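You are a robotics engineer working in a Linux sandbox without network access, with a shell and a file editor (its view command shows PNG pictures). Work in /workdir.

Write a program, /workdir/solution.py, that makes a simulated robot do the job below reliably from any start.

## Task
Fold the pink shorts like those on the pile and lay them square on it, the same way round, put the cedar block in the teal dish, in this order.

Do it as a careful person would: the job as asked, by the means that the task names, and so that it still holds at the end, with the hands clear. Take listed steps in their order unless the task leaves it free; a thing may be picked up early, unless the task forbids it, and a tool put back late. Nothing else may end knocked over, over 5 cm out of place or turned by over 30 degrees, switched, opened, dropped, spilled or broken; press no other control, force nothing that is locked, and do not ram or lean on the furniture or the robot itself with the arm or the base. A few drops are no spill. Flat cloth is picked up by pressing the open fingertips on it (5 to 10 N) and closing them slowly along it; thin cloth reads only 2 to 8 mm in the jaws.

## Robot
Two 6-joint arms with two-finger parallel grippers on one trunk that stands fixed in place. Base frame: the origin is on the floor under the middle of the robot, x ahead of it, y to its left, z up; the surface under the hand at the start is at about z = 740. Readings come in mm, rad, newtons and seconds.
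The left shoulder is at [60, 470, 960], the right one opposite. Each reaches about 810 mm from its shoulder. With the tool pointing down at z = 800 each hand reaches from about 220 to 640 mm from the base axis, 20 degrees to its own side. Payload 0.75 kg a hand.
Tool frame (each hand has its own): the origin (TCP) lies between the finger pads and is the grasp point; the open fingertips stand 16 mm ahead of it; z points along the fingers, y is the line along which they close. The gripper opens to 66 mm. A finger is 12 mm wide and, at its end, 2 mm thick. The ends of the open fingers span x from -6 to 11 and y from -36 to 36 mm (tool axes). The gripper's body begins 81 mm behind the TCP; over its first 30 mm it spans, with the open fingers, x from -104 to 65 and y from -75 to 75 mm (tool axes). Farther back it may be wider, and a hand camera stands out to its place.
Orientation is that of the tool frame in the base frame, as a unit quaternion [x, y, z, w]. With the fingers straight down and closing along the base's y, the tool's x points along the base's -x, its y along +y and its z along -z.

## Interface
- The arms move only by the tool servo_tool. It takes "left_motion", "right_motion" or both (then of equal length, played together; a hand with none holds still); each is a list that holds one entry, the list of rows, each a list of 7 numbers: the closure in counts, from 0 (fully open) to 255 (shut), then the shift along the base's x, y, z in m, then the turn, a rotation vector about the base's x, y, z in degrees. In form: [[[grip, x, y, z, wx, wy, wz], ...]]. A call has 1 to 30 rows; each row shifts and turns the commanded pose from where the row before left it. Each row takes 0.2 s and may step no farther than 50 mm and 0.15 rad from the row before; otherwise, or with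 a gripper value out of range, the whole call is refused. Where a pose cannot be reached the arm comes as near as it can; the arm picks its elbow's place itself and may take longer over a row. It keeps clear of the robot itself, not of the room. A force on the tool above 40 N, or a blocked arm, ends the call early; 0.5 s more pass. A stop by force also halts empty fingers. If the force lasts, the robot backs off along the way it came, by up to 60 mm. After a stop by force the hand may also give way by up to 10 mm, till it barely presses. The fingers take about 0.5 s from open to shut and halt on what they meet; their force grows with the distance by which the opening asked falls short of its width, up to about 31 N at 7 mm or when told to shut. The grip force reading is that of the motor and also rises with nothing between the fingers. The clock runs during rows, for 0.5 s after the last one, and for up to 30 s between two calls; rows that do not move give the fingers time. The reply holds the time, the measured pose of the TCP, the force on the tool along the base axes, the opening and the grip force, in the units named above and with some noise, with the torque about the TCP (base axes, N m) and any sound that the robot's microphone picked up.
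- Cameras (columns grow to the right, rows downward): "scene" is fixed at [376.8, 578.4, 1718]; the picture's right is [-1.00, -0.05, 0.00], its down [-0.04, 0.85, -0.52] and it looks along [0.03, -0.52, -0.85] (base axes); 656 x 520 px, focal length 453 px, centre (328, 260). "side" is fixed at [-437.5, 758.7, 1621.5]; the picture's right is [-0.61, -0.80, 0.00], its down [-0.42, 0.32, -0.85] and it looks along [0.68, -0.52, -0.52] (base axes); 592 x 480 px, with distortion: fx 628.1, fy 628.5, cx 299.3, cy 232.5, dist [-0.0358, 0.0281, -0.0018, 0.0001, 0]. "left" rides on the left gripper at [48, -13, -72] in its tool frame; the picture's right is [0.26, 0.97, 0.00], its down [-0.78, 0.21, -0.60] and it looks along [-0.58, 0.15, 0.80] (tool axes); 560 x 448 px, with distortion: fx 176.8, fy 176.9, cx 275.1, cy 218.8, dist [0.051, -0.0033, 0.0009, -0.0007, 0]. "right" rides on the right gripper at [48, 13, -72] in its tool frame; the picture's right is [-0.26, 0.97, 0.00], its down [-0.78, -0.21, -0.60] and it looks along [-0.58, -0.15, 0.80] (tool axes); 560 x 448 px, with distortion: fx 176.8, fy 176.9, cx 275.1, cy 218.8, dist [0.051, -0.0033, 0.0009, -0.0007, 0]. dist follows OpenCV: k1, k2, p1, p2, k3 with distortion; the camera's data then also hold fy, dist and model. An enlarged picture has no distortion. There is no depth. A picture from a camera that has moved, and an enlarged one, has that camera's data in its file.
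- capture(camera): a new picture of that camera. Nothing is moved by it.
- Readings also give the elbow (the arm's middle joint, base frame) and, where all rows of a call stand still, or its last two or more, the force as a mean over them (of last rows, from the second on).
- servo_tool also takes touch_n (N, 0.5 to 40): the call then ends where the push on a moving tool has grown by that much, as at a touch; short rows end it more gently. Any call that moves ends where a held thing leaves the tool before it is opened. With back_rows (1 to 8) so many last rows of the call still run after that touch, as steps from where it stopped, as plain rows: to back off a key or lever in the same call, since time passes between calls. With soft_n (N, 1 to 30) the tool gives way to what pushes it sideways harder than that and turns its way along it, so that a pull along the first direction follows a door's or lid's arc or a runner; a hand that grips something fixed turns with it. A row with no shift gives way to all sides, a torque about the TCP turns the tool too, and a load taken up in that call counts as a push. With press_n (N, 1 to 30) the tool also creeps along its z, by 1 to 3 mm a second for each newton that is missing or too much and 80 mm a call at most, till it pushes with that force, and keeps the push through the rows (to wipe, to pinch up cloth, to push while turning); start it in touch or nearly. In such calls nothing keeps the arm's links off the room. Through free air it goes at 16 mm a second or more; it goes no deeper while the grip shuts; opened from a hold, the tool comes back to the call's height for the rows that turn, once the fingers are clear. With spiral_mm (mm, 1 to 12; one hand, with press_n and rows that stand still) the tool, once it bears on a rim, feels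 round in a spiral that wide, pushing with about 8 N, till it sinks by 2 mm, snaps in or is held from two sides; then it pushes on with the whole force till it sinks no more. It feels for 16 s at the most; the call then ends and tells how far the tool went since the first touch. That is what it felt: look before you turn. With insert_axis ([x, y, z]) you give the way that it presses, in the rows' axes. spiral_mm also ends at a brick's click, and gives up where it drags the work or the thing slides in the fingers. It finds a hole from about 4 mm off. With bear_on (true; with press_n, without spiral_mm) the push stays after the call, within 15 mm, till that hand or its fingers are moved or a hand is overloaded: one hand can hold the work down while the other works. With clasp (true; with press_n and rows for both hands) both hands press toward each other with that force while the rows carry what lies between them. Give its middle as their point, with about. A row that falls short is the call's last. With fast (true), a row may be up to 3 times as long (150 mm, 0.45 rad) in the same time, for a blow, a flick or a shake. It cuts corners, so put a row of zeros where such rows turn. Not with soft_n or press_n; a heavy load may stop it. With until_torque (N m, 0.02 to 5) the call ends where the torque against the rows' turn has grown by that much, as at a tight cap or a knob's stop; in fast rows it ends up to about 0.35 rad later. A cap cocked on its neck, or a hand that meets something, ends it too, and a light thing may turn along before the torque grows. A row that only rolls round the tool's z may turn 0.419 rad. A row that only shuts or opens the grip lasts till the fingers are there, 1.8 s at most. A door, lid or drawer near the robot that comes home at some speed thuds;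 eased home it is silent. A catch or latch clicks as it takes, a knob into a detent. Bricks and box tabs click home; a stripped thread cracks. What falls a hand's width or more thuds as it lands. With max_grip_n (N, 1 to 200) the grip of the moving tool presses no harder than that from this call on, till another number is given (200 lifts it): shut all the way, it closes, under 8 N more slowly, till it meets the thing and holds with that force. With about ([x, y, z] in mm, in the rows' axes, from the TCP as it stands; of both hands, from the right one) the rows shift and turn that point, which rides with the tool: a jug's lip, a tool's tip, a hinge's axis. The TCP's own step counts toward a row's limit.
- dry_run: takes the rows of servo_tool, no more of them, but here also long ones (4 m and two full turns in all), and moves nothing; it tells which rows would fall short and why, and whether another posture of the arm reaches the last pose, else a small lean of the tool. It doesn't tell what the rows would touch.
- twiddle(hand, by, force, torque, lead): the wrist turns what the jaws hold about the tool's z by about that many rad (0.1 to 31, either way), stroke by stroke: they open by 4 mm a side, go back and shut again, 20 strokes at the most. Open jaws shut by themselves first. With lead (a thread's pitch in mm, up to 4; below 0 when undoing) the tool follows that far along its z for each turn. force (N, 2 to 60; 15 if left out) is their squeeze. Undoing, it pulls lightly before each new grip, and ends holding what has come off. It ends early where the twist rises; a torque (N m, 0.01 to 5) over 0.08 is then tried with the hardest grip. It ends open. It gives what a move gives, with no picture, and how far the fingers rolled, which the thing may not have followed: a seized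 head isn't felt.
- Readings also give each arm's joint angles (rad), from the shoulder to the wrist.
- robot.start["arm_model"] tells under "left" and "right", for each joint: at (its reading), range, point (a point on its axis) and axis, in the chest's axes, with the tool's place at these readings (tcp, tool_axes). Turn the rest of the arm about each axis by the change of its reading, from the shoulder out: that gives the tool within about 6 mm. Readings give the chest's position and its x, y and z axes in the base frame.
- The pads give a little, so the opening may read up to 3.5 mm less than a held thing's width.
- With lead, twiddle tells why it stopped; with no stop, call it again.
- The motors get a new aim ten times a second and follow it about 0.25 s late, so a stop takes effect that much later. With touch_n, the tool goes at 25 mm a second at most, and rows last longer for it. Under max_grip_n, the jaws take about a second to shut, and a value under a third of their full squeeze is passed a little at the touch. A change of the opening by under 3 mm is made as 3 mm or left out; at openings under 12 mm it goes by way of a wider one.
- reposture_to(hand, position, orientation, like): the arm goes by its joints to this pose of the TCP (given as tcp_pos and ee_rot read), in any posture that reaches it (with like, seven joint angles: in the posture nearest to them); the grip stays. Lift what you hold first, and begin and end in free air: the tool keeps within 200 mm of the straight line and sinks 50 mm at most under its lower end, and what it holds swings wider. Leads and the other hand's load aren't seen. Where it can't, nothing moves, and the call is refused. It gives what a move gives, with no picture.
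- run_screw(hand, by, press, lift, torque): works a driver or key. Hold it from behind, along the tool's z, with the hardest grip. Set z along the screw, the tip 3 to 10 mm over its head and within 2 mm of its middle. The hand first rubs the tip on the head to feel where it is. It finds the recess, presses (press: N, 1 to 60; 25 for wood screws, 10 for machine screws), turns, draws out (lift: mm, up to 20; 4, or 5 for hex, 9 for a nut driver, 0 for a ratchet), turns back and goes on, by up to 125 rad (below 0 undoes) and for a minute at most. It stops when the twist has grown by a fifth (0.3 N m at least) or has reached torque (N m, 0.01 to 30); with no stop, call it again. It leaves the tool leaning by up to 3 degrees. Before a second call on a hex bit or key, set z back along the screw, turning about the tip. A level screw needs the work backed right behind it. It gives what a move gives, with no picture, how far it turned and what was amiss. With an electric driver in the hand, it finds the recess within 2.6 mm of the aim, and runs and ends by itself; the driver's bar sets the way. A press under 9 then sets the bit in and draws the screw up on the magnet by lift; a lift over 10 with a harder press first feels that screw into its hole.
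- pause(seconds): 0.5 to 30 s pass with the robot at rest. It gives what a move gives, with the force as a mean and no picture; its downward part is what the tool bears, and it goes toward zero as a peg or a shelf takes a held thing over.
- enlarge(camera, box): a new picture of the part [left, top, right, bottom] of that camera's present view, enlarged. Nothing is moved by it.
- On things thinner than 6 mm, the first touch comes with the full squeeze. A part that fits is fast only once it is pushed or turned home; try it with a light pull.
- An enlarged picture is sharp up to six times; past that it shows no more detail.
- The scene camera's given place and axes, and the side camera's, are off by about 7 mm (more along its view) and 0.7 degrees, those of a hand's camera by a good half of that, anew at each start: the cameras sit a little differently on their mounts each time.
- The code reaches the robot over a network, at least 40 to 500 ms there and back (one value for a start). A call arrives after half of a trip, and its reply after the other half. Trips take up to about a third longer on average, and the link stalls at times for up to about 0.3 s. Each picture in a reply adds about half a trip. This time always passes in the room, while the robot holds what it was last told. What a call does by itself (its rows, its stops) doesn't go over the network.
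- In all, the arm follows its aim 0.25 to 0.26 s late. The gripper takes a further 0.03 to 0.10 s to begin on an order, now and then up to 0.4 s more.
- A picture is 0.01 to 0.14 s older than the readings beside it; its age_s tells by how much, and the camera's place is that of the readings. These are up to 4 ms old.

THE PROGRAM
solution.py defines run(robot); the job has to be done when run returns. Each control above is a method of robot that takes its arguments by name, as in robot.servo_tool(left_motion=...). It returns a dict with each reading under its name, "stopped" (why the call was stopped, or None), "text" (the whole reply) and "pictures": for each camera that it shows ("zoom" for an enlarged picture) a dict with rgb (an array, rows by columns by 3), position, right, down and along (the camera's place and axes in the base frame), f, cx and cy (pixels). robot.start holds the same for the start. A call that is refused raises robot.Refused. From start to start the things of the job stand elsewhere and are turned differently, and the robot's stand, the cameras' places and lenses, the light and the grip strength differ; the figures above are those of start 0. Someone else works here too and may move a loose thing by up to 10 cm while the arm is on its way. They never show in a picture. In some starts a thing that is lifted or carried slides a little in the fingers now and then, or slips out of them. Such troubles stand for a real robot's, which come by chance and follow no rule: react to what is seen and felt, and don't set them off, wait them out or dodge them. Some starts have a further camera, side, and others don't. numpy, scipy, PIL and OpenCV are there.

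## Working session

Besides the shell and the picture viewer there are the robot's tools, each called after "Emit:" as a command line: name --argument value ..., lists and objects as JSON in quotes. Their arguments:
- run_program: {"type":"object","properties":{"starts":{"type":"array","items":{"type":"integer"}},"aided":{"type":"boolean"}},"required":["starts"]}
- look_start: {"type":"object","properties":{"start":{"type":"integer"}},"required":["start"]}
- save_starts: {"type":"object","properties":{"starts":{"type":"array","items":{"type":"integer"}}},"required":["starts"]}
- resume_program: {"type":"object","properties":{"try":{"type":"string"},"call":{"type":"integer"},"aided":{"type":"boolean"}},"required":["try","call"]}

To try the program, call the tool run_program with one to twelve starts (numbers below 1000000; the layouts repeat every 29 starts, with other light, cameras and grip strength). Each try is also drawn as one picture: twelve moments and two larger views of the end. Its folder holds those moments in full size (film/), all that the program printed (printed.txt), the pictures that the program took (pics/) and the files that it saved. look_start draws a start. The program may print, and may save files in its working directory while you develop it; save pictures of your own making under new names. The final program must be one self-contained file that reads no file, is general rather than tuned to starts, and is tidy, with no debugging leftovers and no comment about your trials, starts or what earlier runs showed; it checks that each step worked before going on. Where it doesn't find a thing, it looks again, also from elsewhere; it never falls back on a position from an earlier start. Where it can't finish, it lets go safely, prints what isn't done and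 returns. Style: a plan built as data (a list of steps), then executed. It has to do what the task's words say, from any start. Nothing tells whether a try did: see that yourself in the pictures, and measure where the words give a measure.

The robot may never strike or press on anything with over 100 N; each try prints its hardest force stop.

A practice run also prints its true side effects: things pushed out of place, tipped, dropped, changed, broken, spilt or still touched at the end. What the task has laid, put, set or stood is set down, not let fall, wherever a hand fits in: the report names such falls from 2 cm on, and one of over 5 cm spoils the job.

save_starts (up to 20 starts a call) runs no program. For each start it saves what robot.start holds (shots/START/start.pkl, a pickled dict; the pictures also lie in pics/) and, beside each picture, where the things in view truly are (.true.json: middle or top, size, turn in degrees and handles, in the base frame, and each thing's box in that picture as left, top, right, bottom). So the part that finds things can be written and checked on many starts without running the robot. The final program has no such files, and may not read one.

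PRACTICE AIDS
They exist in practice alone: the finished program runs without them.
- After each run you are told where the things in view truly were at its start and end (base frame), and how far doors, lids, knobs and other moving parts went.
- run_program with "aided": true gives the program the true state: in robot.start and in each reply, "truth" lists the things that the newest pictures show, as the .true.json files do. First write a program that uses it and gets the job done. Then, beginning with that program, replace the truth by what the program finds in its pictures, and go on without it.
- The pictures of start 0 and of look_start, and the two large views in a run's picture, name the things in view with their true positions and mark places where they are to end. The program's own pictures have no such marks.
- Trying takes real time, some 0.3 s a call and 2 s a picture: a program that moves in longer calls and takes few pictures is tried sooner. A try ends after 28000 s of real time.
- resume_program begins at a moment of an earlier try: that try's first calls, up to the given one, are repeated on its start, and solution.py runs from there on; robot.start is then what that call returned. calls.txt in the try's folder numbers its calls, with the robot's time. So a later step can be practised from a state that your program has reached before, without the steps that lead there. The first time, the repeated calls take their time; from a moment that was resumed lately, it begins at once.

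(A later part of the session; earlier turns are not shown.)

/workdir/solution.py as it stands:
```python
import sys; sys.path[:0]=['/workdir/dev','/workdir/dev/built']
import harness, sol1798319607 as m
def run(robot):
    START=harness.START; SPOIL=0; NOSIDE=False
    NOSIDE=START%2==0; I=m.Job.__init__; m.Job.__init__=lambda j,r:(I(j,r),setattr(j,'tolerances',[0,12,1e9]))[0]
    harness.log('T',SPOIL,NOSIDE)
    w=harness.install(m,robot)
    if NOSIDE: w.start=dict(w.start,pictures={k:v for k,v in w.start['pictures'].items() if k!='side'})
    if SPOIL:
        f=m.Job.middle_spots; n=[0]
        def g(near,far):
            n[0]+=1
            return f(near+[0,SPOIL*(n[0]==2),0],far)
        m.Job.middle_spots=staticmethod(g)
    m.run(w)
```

```bash
cd /workdir/dev; wc -l p1.py p2.py p3.py; cat mk.sh; cat p3.py
```

```text
  113 p1.py
  403 p2.py
  599 p3.py
 1115 total
#!/bin/bash
# builds a practice solution.py from the parts; $1 = python text that may set SPOIL / NOSIDE per START
cd /workdir; n=$(date +%s); cat dev/p1.py dev/p2.py dev/p3.py > dev/sol.py; mkdir -p dev/built; cp dev/sol.py dev/built/sol$n.py
cat > solution.py <<G
import sys; sys.path[:0]=['/workdir/dev','/workdir/dev/built']
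import harness, sol$n as m
def run(robot):
    START=harness.START; SPOIL=0; NOSIDE=False
    ${1:-pass}
    harness.log('T',SPOIL,NOSIDE)
    w=harness.install(m,robot)
    if NOSIDE: w.start=dict(w.start,pictures={k:v for k,v in w.start['pictures'].items() if k!='side'})
    if SPOIL:
        f=m.Job.middle_spots; n=[0]
        def g(near,far):
            n[0]+=1
            return f(near+[0,SPOIL*(n[0]==2),0],far)
        m.Job.middle_spots=staticmethod(g)
    m.run(w)
G
python3 -c "import sys; sys.path.insert(0,'dev'); import sol"
# ---------------------------------------------------------------- the job

class Failed(Exception):
    """A step that cannot be made good."""


CLOTH = TABLE + 2
NEAR_PINCH, FAR_PINCH = 62 - LENGTH, -48.0      # where the middle line is taken, in the shorts' frame
CROSS = 26 - PILE_SIZE[0]                       # where the cross line is taken
PART_STROKE, RIDGE = 36.0, 44.0                 # the first stroke there, and the length of cloth that the pinch gathers
HANG = 17 - CROSS - RIDGE                       # how far the shorts hang down from the cross line
LET_GO = 46 - PILE_SIZE[0] / 2                  # where on the pile the hands end, as the fold reaches past them
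STANDOFF = np.array([12.0, 28.0])               # how far short of that they first stop
# The hands' way onto the pile: how far ahead of its end, how high, and how far pitched.
LAYING = [(201, HANG + 55, 45), (226, HANG + 20, 45), (221, HANG - 20, 45), (113, HANG / 2, 36), (20, 34, 15), (0, 22, 10)]
# Where the laid shorts are measured: the side of the pile, the stretch along it, the height of the cloth's
# silhouette as seen from within and from without, and the weight of that measure.
EDGES = [(90, (-10, 70), (20, 3), 1.0), (90, (-135, -30), (20, 3), 1.0), (-90, (-70, 90), (14, 2), 1.4),
         (0, (60, 150), (18, 12), 1.0), (0, (-40, 50), (22, 14), 1.0)]
TRUNK = 173.0                                   # the front of the robot
LONGEST_PUSH, PILE_GYRATION = 190.0, 150.0
RELAY = (410.0, 0.0)                            # where the block passes from the right hand to the left one
HOME = {LEFT: (np.array([340.0, 420.0, 1020.0]), attitude(), OPEN),
        RIGHT: (np.array([340.0, -420.0, 1020.0]), attitude(), OPEN)}
OUT_OF_VIEW = {LEFT: (np.array([215.0, 600.0, 910.0]), attitude(), OPEN),
               RIGHT: (np.array([215.0, -680.0, 910.0]), attitude(), OPEN)}


def inward(tip, yaw):
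    """The upright attitude, leaning away from the robot's trunk as far as it takes to clear it."""
    return attitude(yaw, -np.clip((300 - tip[0]) / 3.5, 0, 18))


class Job:
    """Each step returns whether it has worked."""

    def __init__(self, robot):
        self.arms = Arms(robot)
        self.eyes = Eyes(robot, self.arms)
        self.viewpoint = np.array([330.0, 210.0, 1060.0])
        self.shorts = self.work_place = self.line = self.spots = self.span = self.drawn_in = None
        self.fold_edge = self.holds = self.target = self.short = self.offset = None
        self.least_hold, self.tolerances, self.misses = 4.2, [9.0, 12.0, np.inf], 0
        self.pile = self.pile_home = self.dish = self.held_at = None
        self.pile_shape = PILE

    def overlook(self):
        self.arms.move({LEFT: (self.viewpoint, attitude(), OPEN), RIGHT: (self.viewpoint * [1, -1, 1], attitude(), OPEN)})

    def change_viewpoint(self):
        self.viewpoint = self.viewpoint + [25, 0, -20]

    def survey(self):
        self.overlook()
        self.shorts = self.eyes.calibrate(SHORTS)
        if self.shorts is None:
            return False
        self.dish = self.look_for(DISH, LEFT, here=True)
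        self.work_place = Frame(0.75 * Frame(*self.shorts[:3]).at(NEAR_PINCH, 0)[0] + 49, 44, 6)
        return True

    # ---- folding the shorts in half

    def slide(self, frames, u, aparts):
        """Bear on both halves of the flat shorts, u along them, and lead the hands from frame to frame."""
        arms = self.arms
        way = [{hand: (frame.at(u, v, CLOTH), inward(frame.at(u, abs(v)), frame.yaw))
                for hand, v in ((LEFT, left), (RIGHT, -right))} for frame, (left, right) in zip(frames, aparts)]
        arms.move({hand: (tip + 110 * UP, tool, OPEN) for hand, (tip, tool) in way[0].items()})
        slid = arms.press(way[0], depth=9)
        if slid:
            extra = {hand: arms.aim(hand)[0] - way[0][hand][0] for hand in HANDS}
            slid = arms.move({hand: (tip + extra[hand], tool) for hand, (tip, tool) in way[1].items()}, step=14)
        arms.move(arms.shifted(HANDS, [10, 0, 50]))
        return slid

    def see_flat(self):
        self.overlook()
        self.shorts = self.eyes.sight(SHORTS, HANDS, least=0.35)
        if self.shorts is None:
            raise Failed("the flat shorts are not to be seen")
        shorts = Frame(*self.shorts[:3])
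        return Frame(*shorts.at(NEAR_PINCH, 0)[:2], shorts.yaw)

    def centre_shorts(self):
        """Slide the shorts to where both hands reach their middle line."""
        shorts, goal = Frame(*self.shorts[:3]), self.work_place
        self.slide([Frame(*shorts.at(NEAR_PINCH, 0)[:2], shorts.yaw), goal], 180, [(180, 180), (184, 184)])
        now = self.see_flat()
        return abs(now.x - goal.x) < 35 and abs(now.y - goal.y) < 32 and abs(now.yaw - goal.yaw) < 8

    def join_legs(self):
        """Slide the legs inward till their inner edges meet."""
        shorts = Frame(*self.shorts[:3])
        near = Frame(*shorts.at(NEAR_PINCH, 0)[:2], shorts.yaw)
        gaps = np.array([side * pink_extent(self.eyes.pictures, near, np.arange(-10, 11, 5), side * np.arange(130, -20, -1.5), TABLE + 4)
                         for side in (1, -1)])
        note("n:", f"gaps {gaps};")
        return self.slide([near, near], 26, [gaps + 128, (110, 110)])

    @staticmethod
    def middle_spots(near, far):
        """The hands on the middle line; the right one is canted a little, so that its fingers bear alike on both legs."""
        line = Frame(near[0], near[1], heading(far - near))
        near_tool = turn(1.0, line.u) * inward(near, line.yaw)
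        far_tool = within_reach(LEFT, far - 12 * UP, attitude(line.yaw), line.v, UP, ratio=1.7, limits=(46, 18))
        return {RIGHT: (near, within_reach(RIGHT, near, near_tool, line.v, line.u, limits=(8, 3))), LEFT: (far, far_tool)}

    def take_middle(self):
        """Pinch the middle line at both ends, and raise the near end to see that both legs come with it."""
        arms, shorts = self.arms, Frame(*self.shorts[:3])
        spots = self.middle_spots(shorts.at(NEAR_PINCH, 0, CLOTH), shorts.at(FAR_PINCH, 0, CLOTH))
        arms.move({LEFT: (spots[LEFT][0] + [-70, 60, 150], spots[LEFT][1]),
                   RIGHT: (spots[RIGHT][0] + [15, -25, 130], spots[RIGHT][1])})
        pose = self.eyes.sight(JOINED, HANDS)
        if pose is None:
            raise Failed("the shorts are not to be seen with their legs together")
        seam = JOINED.place(pose, [(u, 0, 2) for u in np.arange(FAR_PINCH, -150, -3)])
        far = seam[np.argmax(np.linalg.norm((seam - SHOULDER[LEFT])[:, :2], axis=1) < 702)]
        near = JOINED.place(pose, (NEAR_PINCH, 0, 2))
        line = Frame(near[0], near[1], heading(far - near))
        near = line.at(max(0, 228 - near[0]), find_slit(self.eyes.pictures[1], line) or 0.0, CLOTH)
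        self.line = line = Frame(near[0], near[1], line.yaw)
        self.spots = self.middle_spots(near - 3 * line.v, far - 3 * line.v)
        if not arms.pinch(self.spots, depth=12):
            raise Failed("the middle line of the shorts is out of reach")
        self.span = np.linalg.norm(arms.tip(LEFT) - arms.tip(RIGHT)) + 2
        arms.move(self.carry(at_height(near + [20, 0, 0], 895), at_height(far, 785)), step=25)
        picture = self.eyes.look([RIGHT])[0]
        picture.error = self.eyes.pictures[1].error
        self.drawn_in = np.array([side * (line.local(JOINED.place(pose, (NEAR_PINCH, side * 311, 0)))[1] - pink_extent(
            [picture], line, np.arange(-35, 6, 5), side * np.arange(90, 370, 2), TABLE + 6)) for side in (1, -1)])
        note("n:", f"retreat {self.drawn_in.round().astype(int)};")
        note("snap", "test")
        return self.drawn_in.min() >= np.clip(0.42 * self.drawn_in.max(), 26, 42) and arms.holding(HANDS)

    def spread_legs(self):
        """Lay down what was pinched, stroke each leg that came up smooth from its inner edge, and slide the legs apart."""
        arms, line = self.arms, self.line
        drawn_in = np.clip(self.drawn_in, 0, 110)
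        aside = (drawn_in[1] - drawn_in[0]) / 2
        (near, near_tool), (far, far_tool) = self.spots[RIGHT], self.spots[LEFT]
        arms.move({LEFT: (far - 8 * UP, far_tool)}, step=25)
        arms.grip([LEFT], OPEN)
        arms.move(arms.lifted([LEFT], 100 * UP), {LEFT: HOME[LEFT]})
        near = near + aside * line.v
        arms.move({RIGHT: (near, within_reach(RIGHT, near, near_tool, line.u, line.v))}, step=25)
        arms.grip([RIGHT], OPEN)
        arms.move(arms.lifted([RIGHT], 110 * UP))
        for side, slack in zip((1, -1), drawn_in):
            if slack > 30:
                self.slide([line, line], 15, [(outer, 18 - side * aside)[::side] for outer in (225 - slack, 245)])
        self.slide([line, self.work_place], 26, [(125, 125), 170 + np.maximum([-aside, aside], 0)])
        note("snap", "spread")
        self.see_flat()

    def carry(self, near, far, left_roll=0.0, right_roll=0.0, left_pitch=0.0):
        """The waypoint that holds the middle line taut from near toward far."""
        near, far = np.array(near, float), np.array(far, float)
        far = near + self.span * (far - near) / np.linalg.norm(far - near)
        now = Frame(0, 0, heading(far - near))
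        turns = {LEFT: turn(-left_roll, now.u) * turn(left_pitch, now.v), RIGHT: turn(-right_roll, now.u)}
        return {hand: (tip, within_reach(hand, tip, turns[hand] * turn(now.yaw - self.line.yaw) * self.spots[hand][1], now.u, now.v))
                for hand, tip in ((LEFT, far), (RIGHT, near))}

    def halve(self):
        """Lift till the halves hang together, lay them down sideways and stroke the pinched ridge flat."""
        arms, carry = self.arms, self.carry
        near, far = (self.spots[hand][0] for hand in (RIGHT, LEFT))
        start = np.array([(255, -200, 1003), (565, -85, 940)], float)
        left = min(205, self.dish[1] - 125)
        end = np.array([(255, min(178, left - 20), TABLE + 14), (620, left, TABLE + 14)], float)
        arms.move(carry(at_height(near + [20, 0, 0], 920), at_height(far, 880)),
                  carry(at_height(near + [25, 0, 0], 1045), at_height(far, 975), 22),
                  carry(*(start + [0, 0, 35]), 45, 20), step=35)
        note("snap", "hang")
        if not arms.holding(HANDS):
            raise Failed("the shorts slipped from the fingers")
        arms.move(*(carry(*(start + share * (end - start)), *turns) for share, *turns in
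                    ((0, 45, 20, 0), (0.3, 38, 20, 11), (0.6, 28, 15, 20), (0.85, 22, 0, 22), (1, 20, 0, 22))), step=44)
        arms.grip(HANDS, 22.0)
        arms.move(carry(*(end + [[0, 45, 2], [0, 32, 6]]), 20, 0, 22), step=20)
        arms.move(arms.lifted(HANDS, [0, -15, 110]))
        return True

    def see_halved(self):
        """Find the halved shorts: with the fixed cameras, as their raised edges mislead the near ones of the hands."""
        if not self.arms.move(HOME, OUT_OF_VIEW):
            return False
        self.shorts = self.eyes.sight(HALVED, [], least=0.4)
        self.arms.move(HOME)
        if self.shorts is None:
            self.overlook()
            self.shorts = self.eyes.sight(HALVED, HANDS)
        return self.shorts is not None

    # ---- sliding the pile

    def see_pile(self, near):
        """Look down on the pile; once the shorts lie on it, they show where it is."""
        for aside in ([-10, 0], [50, 60], [20, -80]):
            self.arms.move({RIGHT: (np.array([*np.add([near.x, near.y], aside), 1080.0]), attitude(), OPEN)})
            pose = self.eyes.sight(self.pile_shape, [RIGHT], least=0.4)
            if pose is not None:
                self.pile = Frame(*pose)
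                return
        raise Failed("the pile is not to be seen")

    def push(self, end, contact, outward):
        """Push the pile to the frame end with the shut fingers, low on the place contact of the side that faces outward."""
        arms, pile = self.arms, self.pile
        normal = turn(outward).apply([1.0, 0.0, 0.0])[:2]

        def point(share, clear, height):
            frame = Frame(*(np.array([pile.x, pile.y, pile.yaw]) * (1 - share) + np.array([end.x, end.y, end.yaw]) * share))
            tip = frame.at(*(contact + clear * normal), height)
            tool = attitude(frame.yaw + abs(outward), 12 if outward < 0 else -12)
            tool = turn(np.clip((300 - tip[0]) / 3.5, 0, 18), frame.v) * tool
            return {RIGHT: (tip, within_reach(RIGHT, tip, tool, frame.v, frame.u), 0.0)}

        level = TABLE + 6
        height = level + (6 if outward > 0 else -3)
        going = arms.move(point(0, 46, height + 150), point(0, 42, height + 20), point(0, 28, height), step=40)
        for share, clear in ((0, 18), (1 / 3, -5), (2 / 3, -5), (1, -5)):
            z = arms.tip(RIGHT)[2]
            going = going and z < height + 17
            height = np.clip(height + 0.6 * (level - z), z - 10, level + 15)
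            going = going and arms.move(point(share, clear, height), step=20)
        away = turn(end.yaw + outward).apply([1.0, 0.0, 0.0])
        arms.move(arms.lifted([RIGHT], 25 * away + 10 * UP), arms.lifted([RIGHT], 40 * away + 150 * UP))
        self.see_pile(end)

    def push_aside(self, goal):
        """One push toward goal, on the place of the pile's side that also turns it as needed."""
        pile = self.pile
        way = np.array([goal.x - pile.x, goal.y - pile.y, goal.yaw - pile.yaw])
        way /= np.ceil(abs(way[1]) / LONGEST_PUSH)
        middle = Frame(0, 0, pile.yaw + way[2] / 2)
        ahead, across = middle.local(way)
        ahead, side = np.clip(ahead, *np.array([-0.45, 0.45]) * abs(across)), -np.sign(across)
        end = Frame(*Frame(pile.x, pile.y, middle.yaw).at(ahead, across)[:2], pile.yaw + way[2])
        u = (PILE_GYRATION ** 2 * np.radians(way[2]) + side * 155 * ahead) / across
        u = np.clip(u, max(-85, 250 - pile.at(0, side * 155)[0]), 90 if side > 0 else 40)
        v = 170.0 if side > 0 else -10 + np.interp(u, PILE.corners[[0, -1, -2], 0], PILE.corners[[0, -1, -2], 1])
        note("n:", f"shove {np.round([pile.x, pile.y, pile.yaw], 1)} way {way.round(1)} u {u:.0f};")
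< truncated lines 272-364 >
..., 25), step=35)
        self.target, self.short = self.pile, STANDOFF
        self.holds = self.holds + (PILE_SIZE[1] - self.fold_edge.max()) / 2 + 1
        if not self.arms.holding(HANDS):
            raise Failed("the shorts slipped from the fingers")
        return True

    def over_pile(self, ahead, height, pitch, left_higher=0.0, opening=0.0):
        """The waypoint with the hands this far ahead of the end of their way, and this high over the pile."""
        tips = self.target.at(LET_GO + self.short + ahead, self.holds, PILE_TOP + height) + np.outer([left_higher, 0], UP)
        return {hand: (*point, opening) for hand, point in self.across(self.target, tips, pitch).items()}

    def way_left(self, frame):
        return frame.local([self.arms.tip(hand) for hand in HANDS])[:, 0] - LET_GO

    def see_offset(self):
        """The shift along u and v and the turn (rad) by which the held shorts lie off the pile.

        Their near edge is hidden, but the hands that hold it tell where it is.
        """
        pile, scene = self.pile, self.eyes.look(())[:1]
        rows = [(1, 0, -v, way + 2) for v, way in zip(self.holds, self.way_left(pile))]
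        for side, stretch, heights, weight in EDGES:
            frame, half = Frame(pile.x, pile.y, pile.yaw + side), PILE_SIZE[abs(side) // 90] / 2
            z = PILE_TOP + np.interp(frame.local(scene[0].place)[0] - half, (-60, 60), heights)
            outs, strips = np.arange(-60, 80), np.arange(*stretch, 3)
            seen = evidence(scene, frame.at(*np.meshgrid(half + outs, strips), z), "pink")
            ends = seen.cumsum(1).argmax(1)
            in_sight = np.mean([(strip[end + 6:end + 36] < 0).any() for strip, end in zip(seen, ends)])
            best = np.argsort(ends)[-2]
            if in_sight > 0.6 or outs[ends[best]] > 0:
                rows.append(weight * np.array([*turn(side).apply([1, 0, 0])[:2], -strips[best], outs[ends[best]] + 4]))
        rows = np.array(rows)
        note("n:", f"off {rows[:, 3].round().astype(int) - 4}")
        return np.linalg.lstsq(rows[:, :3], rows[:, 3], rcond=None)[0]

    def lay_on_pile(self):
        """Draw the hanging shorts over the pile from its far edge, and pull them on till they lie on it."""
        arms, over = self.arms, self.over_pile
        arms.move(*(over(*point) for point in LAYING[:2]), step=35)
        note("snap", "hang2")
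        arms.move(*(over(*point) for point in LAYING[2:]), step=30)
        if not arms.holding(HANDS):
            raise Failed("the shorts slipped from the fingers")
        for pulls_left in range(7, -1, -1):
            ahead, left, angle = self.offset = self.see_offset()
            note("n:", f"o {ahead:.0f} {left:.0f} {np.degrees(angle):.1f};")
            lacks = np.clip(np.minimum(ahead - angle * self.holds, self.way_left(self.pile) + 18), 0, 14)
            if lacks.max() < 3 or not pulls_left:
                break
            self.short = self.short - lacks
            arms.move(over(*LAYING[-1]), step=12)
        note("n:", f"pulled {-self.short.round()} left {self.way_left(self.pile).round()} aside {left:.0f};")
        note("snap", "laid2")
        self.short = self.way_left(self.target)
        return max(abs(ahead), abs(left)) + 100 * abs(angle) < self.tolerances.pop(0)

    def take_back(self):
        """Peel the shorts off the pile again, and shift the way of the hands by as much as they lay off."""
        self.arms.move(*(self.over_pile(*point) for point in LAYING[-2::-1]), step=30)
        ahead, left, angle = 0.85 * self.offset
        self.target = Frame(*self.target.at(-ahead, -left)[:2], self.target.yaw - np.degrees(angle))
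        self.short = self.short + STANDOFF

    def let_go(self):
        """Open the fingers, draw them out of the fold and pat it flat."""
        arms, over = self.arms, self.over_pile
        arms.move(over(0, 22, 10), over(0, 22, 10, 0, 20))
        back = np.clip((300 - min(arms.tip(hand)[0] for hand in HANDS)) / 3, 0, 16)     # keeps the hands off the trunk
        arms.move(over(-14, 26, 7, 12, OPEN), over(-22, 46, 2, 20, OPEN), over(-40, 70, -2 - back / 2, 20, OPEN), step=10)
        arms.move(over(-52, 52 + back / 2, -6 - back, 14, OPEN), over(-52, 15 + back / 2, -6 - back, 0, OPEN), step=20)
        arms.move({**arms.lifted([LEFT], [0, 20, 100]), **arms.lifted([RIGHT], 100 * UP)})
        return True

    def see_packet(self):
        """Trace the outline of the folded shorts: it tells how they lie, and from now on where the pile is."""
        pile = self.pile
        self.arms.move({LEFT: HOME[LEFT], RIGHT: (np.array([pile.x - 45, pile.y + 10, 1100.0]), attitude(4, -3), OPEN)})
        note("snap", "end")
        pictures, top = self.eyes.look([RIGHT]), PILE_TOP + 14
        rays = [Frame(pile.x, pile.y, angle) for angle in range(360, 0, -6)]
        corners = pile.local([ray.at(0, pink_extent(pictures, ray, np.arange(-4, 5, 2), np.arange(70.0, 270.0), top)) for ray in rays])
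        self.pile_shape = Shape("pink", raised(corners, top - TABLE), top - TABLE - 6, PILE.yaws)
        beyond = np.array([corners.max(0), -corners.min(0)]) - PILE_SIZE / 2
        note("n:", f"beyond {beyond.round().ravel()};")
        if beyond.max() > 15 or beyond.min() < -25:
            print(f"The folded shorts seem to lie up to {np.abs(beyond).max():.0f} mm off the pile's edges.")
        return beyond.min() > -70

    # ---- the block

    def look_for(self, shape, hand, near=None, here=False):
        """Find a small thing with this hand's camera, from above where it was last seen or else from the hand's side."""
        side = np.sign(SHOULDER[hand][1])
        views = [(470, 400 * side, 1020), (430, 150 * side, 1050), (480, 560 * side, 980)]
        first = [self.arms.aim(hand)[0]] if here else [] if near is None else [(min(near[0] - 60, 520), near[1], 960)]
        for view in first + views:
            self.arms.move({hand: reachable(hand, np.array(view, float), attitude())})
            pose = self.eyes.find(shape, self.eyes.look([hand]))
            if pose is not None:
                return pose
        raise Failed(f"the {shape.colour} thing is not to be seen")

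    @staticmethod
    def block_grasp(hand, block, least_lean):
        """The fingertips' spot, yaw and lean for the best grip on the block: across its width, else along its length."""
        turns = np.concatenate([np.arange(-32, 33, 8), 90 + np.arange(-6, 7, 6)])
        turns, leans, short = np.reshape(np.meshgrid(np.append(turns, turns + 180), np.arange(least_lean, 49, 3.0), [0, 12]), (3, -1))
        yaws = (block[2] + turns + 180) % 360 - 180
        tools = np.array([attitude(yaw, lean).as_matrix() for yaw, lean in zip(yaws, leans)])
        ahead = np.stack([np.cos(np.radians(yaws)), np.sin(np.radians(yaws)), 0 * yaws], -1)
        spots = at_height(block, TABLE + 8) + (leans / 10 - short)[:, None] * ahead
        space = np.minimum(room(hand, spots, tools), room(hand, spots + 60 * UP, tools))
        askew, lengthwise = np.abs((turns + 45) % 90 - 45), np.abs(turns % 180 - 90) < 45
        cost = np.maximum(leans, 2 * leans - 36) + 1.5 * askew + 90 * lengthwise + 3 * short + 3 * np.maximum(0, 8 - space)
        cost[(space < -14) | (np.abs(yaws - heading(block[:2] - SHOULDER[hand][:2])) > 110)] = np.inf
        best = cost.argmin()
        if np.isinf(cost[best]):
            raise Failed("the block is out of reach")
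        return spots[best], yaws[best], leans[best]

    @staticmethod
    def pointing(hand, spot, least_lean=0.0):
        """The yaw and lean with which this hand reaches out to a spot on the table."""
        yaw, tip = heading(spot[:2] - SHOULDER[hand][:2]), at_height(spot, TABLE + 30)
        return yaw, next((lean for lean in np.arange(least_lean, 49, 3) if room(hand, tip, attitude(yaw, lean).as_matrix()) > 8), 48)

    def hover(self, hand, shape, pose, tool, height=110):
        """Bring the hand over a small thing and look again; returns where it is now, or None if it has been moved."""
        tip = at_height(pose, TABLE + height) + 60 * tool.apply(-UP) * [1, 1, 0]
        self.arms.move({hand: (tip, tool)})
        pictures = self.eyes.look([hand])
        seen = self.eyes.find(shape, pictures, near=(*pose[:2], 160))
        if seen is None or np.linalg.norm(seen[:2] - pose[:2]) > 25:
            return None
        self.eyes.correct_hands(pictures)
        return seen

    def take_block(self, hand, block, least_lean):
        """Grip the block; returns the lean of the hand if it holds it, else None."""
        arms = self.arms
        arms.grip([hand], OPEN)
        _, first_yaw, lean = self.block_grasp(hand, block, least_lean)
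        block = self.hover(hand, BLOCK, block, attitude(first_yaw, lean))
        if block is None:
            return None
        spot, yaw, lean = self.block_grasp(hand, block, least_lean)
        tool = attitude(yaw, lean)
        if abs(yaw - first_yaw) > 30 and self.hover(hand, BLOCK, block, tool) is None:
            return None
        spot = spot + tool.apply([0, (0, 3, -3)[self.misses % 3], 0])
        above = {hand: (spot + 32 * UP, tool)}
        arms.move({hand: (spot + 80 * UP, tool)}, above)
        lower = arms.settle(above)[hand][0] - (32 + 0.5 * (arms.tip(hand)[2] - above[hand][0][2])) * UP
        if arms.move({hand: (lower, tool)}, step=12) and TABLE + 15 < arms.tip(hand)[2] < TABLE + 22:
            arms.move(arms.shifted([hand], -min(arms.tip(hand)[2] - spot[2], 14) * UP), step=12)
        if arms.tip(hand)[2] < TABLE + 18:
            if arms.grip([hand], 0.0, max_grip_n=25) and arms.holding([hand], 16):
                self.held_at = arms.tip(hand)[2] - TABLE
                return lean
        self.misses += 1
        arms.grip([hand], OPEN)
        arms.move(arms.shifted([hand], 90 * UP))
        return None

    def set_block(self, hand, spot, tool):
        """Set the block down on the spot, unless it slips out on the way there."""
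        arms = self.arms
        above = {hand: (spot + (self.held_at + 35) * UP + 6 * tool.apply(UP) * [1, 1, 0], tool)}
        arrived = arms.holding([hand], 16) and (arms.move(above) or arms.holding([hand], 16) and arms.move(above, step=20))
        if not arms.holding([hand], 16):
            arms.move(arms.lifted([hand], 60 * UP))
            return
        if not arrived:
            raise Failed("the block cannot be brought to its place")
        arms.move({hand: (arms.settle(above)[hand][0] - 37 * UP, tool)}, step=12)
        opening = min(OPEN, max(54, arms.width(hand) + 16))
        if not arms.grip([hand], opening):
            arms.grip([hand], opening)
        arms.move(arms.shifted([hand], 60 * UP - 40 * tool.apply(UP)))

    def deliver_block(self):
        """The right hand brings the block to the middle of the table, the left one takes it on to the dish."""
        arms, block = self.arms, None
        for _ in range(8):
            hand = RIGHT if block is None or block[1] < -130 else LEFT
            arms.move({other: HOME[other] for other in HANDS if other != hand})
            block = self.look_for(BLOCK, hand, block)
            if np.abs(Frame(*self.dish).local(block)).max() < 38:
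                return True
            if hand != (RIGHT if block[1] < -130 else LEFT):
                continue
            lean = self.take_block(hand, block, 15.0 if hand == RIGHT else self.pointing(LEFT, self.dish)[1])
            if lean is None:
                continue
            arms.move(arms.shifted([hand], 50 * UP))
            if hand == RIGHT:
                corner = self.pile.at(PILE_SIZE[0] / 2 + 55, PILE_SIZE[1] / 2 + 55, TABLE + 58)
                if block[1] < corner[1] and arms.holding([hand], 16):
                    tool = attitude(self.pointing(hand, corner)[0], min(lean, 24))
                    arms.move({hand: (corner, within_reach(hand, corner, tool, turn(25).apply([0, 1, 0]), UP))})
                spot, tool = at_height(RELAY, TABLE), attitude(88, lean)
            else:
                if arms.holding([hand], 16):
                    dish = self.hover(hand, DISH, self.dish, attitude(*self.pointing(hand, self.dish, min(lean, 24))), 60)
                    self.dish = self.look_for(DISH, hand, self.dish) if dish is None else dish
                spot, tool = at_height(self.dish, TABLE + 4), attitude(*self.pointing(hand, self.dish, lean))
            self.set_block(hand, spot, tool)
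            block = arms.tip(hand)
        return False

    # ---- ending

    def clear_hands(self):
        """Lower what is still held, let go of it, and take the hands away."""
        arms = self.arms
        full = [hand for hand in HANDS if arms.opening[hand] == 0 and arms.holding([hand])]
        if full:
            arms.move({hand: reachable(hand, at_height(arms.aim(hand)[0], TABLE + 12), arms.aim(hand)[1]) for hand in full}, touch_n=25)
            arms.grip(full, OPEN)
        arms.move({hand: arms.lifted([hand], max(0, 900 - arms.tip(hand)[2]) * UP)[hand] for hand in HANDS})
        return arms.move(HOME)


def run(robot):
    job = Job(robot)
    note("job", job)
    plan = [    # what is to be done, the step that does it and checks it, and what is done before it is tried again
        ("find the shorts and the dish", job.survey, [job.change_viewpoint]),
        ("slide the shorts within reach of both hands", job.centre_shorts, []),
        ("bring the legs together", job.join_legs, [job.see_flat]),
        ("take the shorts by their middle line", job.take_middle, [job.spread_legs, job.join_legs]),
        ("fold the shorts in half", job.halve, []),
        ("find the halved shorts", job.see_halved, [job.arms.untwist]),
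        ("slide the pile within reach of both hands", job.fetch_pile, []),
        ("find the cross line of the shorts", job.see_cross_line, []),
        ("measure the pile", job.measure_pile, []),
        ("take the shorts by their cross line", job.take_across, [job.loosen]),
        ("fold the shorts across", job.raise_across, []),
        ("lay the shorts square on the pile", job.lay_on_pile, [job.take_back]),
        ("let go of the shorts", job.let_go, []),
        ("check the folded shorts", job.see_packet, []),
        ("slide the pile back to its place", job.return_pile, []),
        ("put the block in the dish", job.deliver_block, []),
    ]
    try:
        while plan:
            _, step, remedies = plan[0]
            note("step", step.__name__)
            for tries_left in (2, 1, 0):
                if step():
                    break
                if not tries_left:
                    raise Failed("three tries did not do it")
                for remedy in remedies:
                    remedy()
            plan.pop(0)
        note("snap", "final")
    except (Failed, robot.Refused) as trouble:
        print(f"Stopped: {trouble}. Not done: " + "; ".join(name for name, _, _ in plan))
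        note("snap", "failed")
    job.clear_hands()
```

```bash
cd /workdir/dev; cat p1.py
```

```text
import re
from dataclasses import dataclass
from itertools import compress

import cv2
import numpy as np
from scipy.ndimage import map_coordinates
from scipy.optimize import least_squares
from scipy.spatial.transform import Rotation as Rot

TABLE = 740.0
UP = np.array([0.0, 0.0, 1.0])


def turn(degrees, axis=UP):
    return Rot.from_rotvec(np.radians(degrees) * np.asarray(axis))


def heading(vector):
    return float(np.degrees(np.arctan2(vector[1], vector[0])))


def at_height(point, z):
    return np.array([point[0], point[1], z], float)


@dataclass
class Frame:
    """A place on the table with its own axes: u leads away from the robot, v to the left."""
    x: float
    y: float
    yaw: float

    @property
    def u(self):
        return turn(self.yaw).apply([1.0, 0.0, 0.0])

    @property
    def v(self):
        return turn(self.yaw).apply([0.0, 1.0, 0.0])

    def at(self, u, v, z=TABLE):
        return np.array([self.x, self.y, z]) + np.multiply.outer(u, self.u) + np.multiply.outer(v, self.v)

    def local(self, point):
        return (np.asarray(point)[..., :2] - [self.x, self.y]) @ np.array([self.u[:2], self.v[:2]]).T


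# ---------------------------------------------------------------- pictures

# Hues are (log red/green, log blue/green), taken against that of the bare table.
WOOD_HUE = np.array([0.13, -0.27])
HUES = {"table": (0.0, 0.0), "pink": (0.35, 0.35), "blue": (-0.32, 0.47), "teal": (-0.62, 0.26),
        "cedar": (0.37, 0.0), "yellow": (0.12, -0.6), "robot": (-0.12, 0.25)}
LABEL = {name: index for index, name in enumerate(HUES)}


class Picture:
    """A picture with every pixel sorted by hue, and the camera that took it.

    A camera's error is a turn about the pivot (a rotation vector in degrees) and a shift in mm, in the base's axes.
    """

    def __init__(self, camera, data, error, pivot=None):
        self.camera = camera
        self.place = np.array(data["position"], float)
        self.pivot = self.place if pivot is None else pivot
        self.axes = np.array([data["right"], data["down"], data["along"]], float).T
        self.focus = np.array([data["f"], data.get("fy", data["f"])])
        self.centre = np.array([data["cx"], data["cy"]])
        self.lens = data.get("dist", [0.0] * 5)
        self.error = np.array(error, float)
        self.tones = np.log(cv2.GaussianBlur(data["rgb"].astype(np.float32), (0, 0), 0.8) + 8)
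        self.labels = self.sort_pixels()

    def pixels(self, points, error=None):
        error = self.error if error is None else error
        undone = (points - self.pivot - error[3:]) @ Rot.from_rotvec(error[:3], degrees=True).as_matrix()
        local = (undone + self.pivot - self.place) @ self.axes
        x, y = np.moveaxis(local[..., :2] / np.maximum(local[..., 2:], 1.0), -1, 0)
        k1, k2, p1, p2, k3 = self.lens
        r2 = np.minimum(x * x + y * y, 5.0)
        gain = 1 + r2 * (k1 + r2 * (k2 + r2 * k3))
        bent = [x * gain + 2 * p1 * x * y + p2 * (r2 + 2 * x * x), y * gain + p1 * (r2 + 2 * y * y) + 2 * p2 * x * y]
        return np.stack(bent, -1) * self.focus + self.centre

    @staticmethod
    def sample(image, pixels, outside):
        return map_coordinates(image, [pixels[..., 1], pixels[..., 0]], order=0, cval=outside)

    def labels_at(self, pixels):
        return self.sample(self.labels, pixels, LABEL["robot"])

    def sort_pixels(self):
        red, green, blue = np.moveaxis(self.tones, -1, 0)
        hue = np.stack([red - green, blue - green], -1)
        x, y = np.mgrid[200:800:8, -560:560:8]
        top = self.pixels(np.stack([x, y, np.full_like(x, TABLE)], -1).reshape(-1, 3))
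        seen = np.stack([self.sample(plane, top, np.nan) for plane in (hue[..., 0], hue[..., 1], green)], -1)
        wood = np.append(WOOD_HUE, np.log(170.0))
        for _ in range(3):
            like = (np.linalg.norm(seen[:, :2] - wood[:2], axis=1) < 0.15) & (seen[:, 2] > wood[2] - 0.6)
            if like.sum() > 50:
                wood = np.median(seen[like], axis=0)
        apart = np.linalg.norm(hue[..., None, :] - wood[:2] - np.array(list(HUES.values())), axis=-1)
        labels = apart.argmin(-1).astype(np.uint8)
        dim = np.isin(labels, (LABEL["table"], LABEL["yellow"])) & (green < wood[2] - 0.62)
        labels[dim | (np.max([red, green, blue], axis=0) < wood[2] - 1.35)] = LABEL["robot"]
        return labels


# ---------------------------------------------------------------- finding things
```

```bash
cd /workdir/dev; sed -n 268,368p p3.py
```

```text
        x = min(392, home.x + 0.25 * abs(home.y + 200))
        goal = Frame(x, 0, np.interp(x, [358, 392], [4, 10]))
        clear = goal.local(HALVED.place(self.shorts, HALVED.points))[:, 1].min() - 14 - PILE_SIZE[1] / 2
        goal.y = np.clip(clear / goal.v[1], -250, -200)
        note("goal", [goal.x, goal.y, goal.yaw])
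        return self.move_pile(goal)

    def return_pile(self):
        """Slide the pile back, leaving a gap between it and the robot's trunk."""
        home = self.pile_home
        self.move_pile(Frame(np.clip(TRUNK + 162, home.x, home.x + 26), home.y, home.yaw))
        return np.hypot(self.pile.x - home.x, self.pile.y - home.y) < 45 and abs(self.pile.yaw - home.yaw) < 25

    # ---- folding the shorts across, onto the pile

    @staticmethod
    def across(frame, tips, pitch=0.0):
        """The waypoint with both hands on a line across the frame, closing along its u."""
        tilt = turn(-pitch, frame.v)
        return {hand: (tip, within_reach(hand, tip, tilt * tool, frame.v, tilt.apply(frame.u), ratio=1.5, least_bend=0.27)) for hand, tool, tip in
                zip(HANDS, (attitude(frame.yaw - 90, 36), attitude(frame.yaw + 90)), tips)}

    def measure_pile(self):
        """See the pile with the hands in the posture in which they will lay the shorts on it."""
        pile = self.pile
        self.arms.move(self.across(pile, [pile.at(0, 190, 930), pile.at(0, -60, 930)]))
        pose = self.eyes.sight(PILE, HANDS, near=(pile.x, pile.y, 130))
        if pose is not None:
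            self.pile = Frame(*pose)
        return pose is not None

    def see_cross_line(self):
        """Find the line on which the halved shorts are to fold, and the two places on it that the hands will hold."""
        if not self.see_halved():
            return False
        shorts = Frame(*self.shorts[:3])
        self.fold_edge = shorts.local(HALVED.place(self.shorts, [(0, 0, 0), (CROSS, -17, 0)]))[:, 1]
        slant = np.clip((self.fold_edge.max() - 18) / 8, -4, 1)     # swings the hem out to the pile's width
        self.line = Frame(*shorts.at(CROSS, 0)[:2], shorts.yaw + slant)
        self.holds = np.array([self.fold_edge[1] - 54, -240.0])
        return True

    def on_cross_line(self, z, pitch=0.0):
        return self.across(self.line, self.line.at(np.zeros(2), self.holds, z), pitch)

    def take_across(self):
        """Pinch the cross line with each hand that is still empty, and raise it to feel that both layers are held."""
        arms, line, spots = self.arms, self.line, self.on_cross_line(CLOTH)
        tip = spots[RIGHT][0]
        spots[RIGHT] = (tip, within_reach(RIGHT, tip, attitude(line.yaw + 90), line.u, line.v, ratio=9))
        empty = [arms.opening[hand] > 0 for hand in HANDS]
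        if not arms.pinch({hand: spots[hand] for hand in compress(HANDS, empty)}, depth=10, first=PART_STROKE):
            raise Failed("the cross line of the shorts is out of reach")
        self.holds = np.where(empty, line.local([arms.tip(hand) for hand in HANDS])[:, 1] + [-1.5, 1.5], self.holds)
        arms.move(self.on_cross_line(785), step=25)
        note("snap", "test2")
        return arms.holding(HANDS, self.least_hold)

    def loosen(self):
        """Lower the cross line again; a hand that holds too little lets go, to pinch farther in."""
        arms = self.arms
        weak = [not arms.holding([hand], self.least_hold) for hand in HANDS]
        arms.move(self.on_cross_line(CLOTH + 2), step=25)
        arms.grip(compress(HANDS, weak), OPEN)
        arms.move(arms.lifted(compress(HANDS, weak), 60 * UP))
        self.holds = self.holds + np.multiply(weak, [-14, 14])
        self.least_hold -= 1.2

    def raise_across(self):
        """Lift the cross line till both ends of the shorts hang down from it."""
        self.arms.move(self.on_cross_line(800), self.on_cross_line(1090 - RIDGE, 25), step=35)
        self.target, self.short = self.pile, STANDOFF
        self.holds = self.holds + (PILE_SIZE[1] - self.fold_edge.max()) / 2 + 1
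        if not self.arms.holding(HANDS):
            raise Failed("the shorts slipped from the fingers")
        return True

    def over_pile(self, ahead, height, pitch, left_higher=0.0, opening=0.0):
        """The waypoint with the hands this far ahead of the end of their way, and this high over the pile."""
        tips = self.target.at(LET_GO + self.short + ahead, self.holds, PILE_TOP + height) + np.outer([left_higher, 0], UP)
        return {hand: (*point, opening) for hand, point in self.across(self.target, tips, pitch).items()}

    def way_left(self, frame):
        return frame.local([self.arms.tip(hand) for hand in HANDS])[:, 0] - LET_GO

    def see_offset(self):
        """The shift along u and v and the turn (rad) by which the held shorts lie off the pile.

        Their near edge is hidden, but the hands that hold it tell where it is.
        """
        pile, scene = self.pile, self.eyes.look(())[:1]
        rows = [(1, 0, -v, way + 2) for v, way in zip(self.holds, self.way_left(pile))]
        for side, stretch, heights, weight in EDGES:
            frame, half = Frame(pile.x, pile.y, pile.yaw + side), PILE_SIZE[abs(side) // 90] / 2
            z = PILE_TOP + np.interp(frame.local(scene[0].place)[0] - half, (-60, 60), heights)
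            outs, strips = np.arange(-60, 80), np.arange(*stretch, 3)
            seen = evidence(scene, frame.at(*np.meshgrid(half + outs, strips), z), "pink")
            ends = seen.cumsum(1).argmax(1)
            in_sight = np.mean([(strip[end + 6:end + 36] < 0).any() for strip, end in zip(seen, ends)])
            best = np.argsort(ends)[-2]
            if in_sight > 0.6 or outs[ends[best]] > 0:
```

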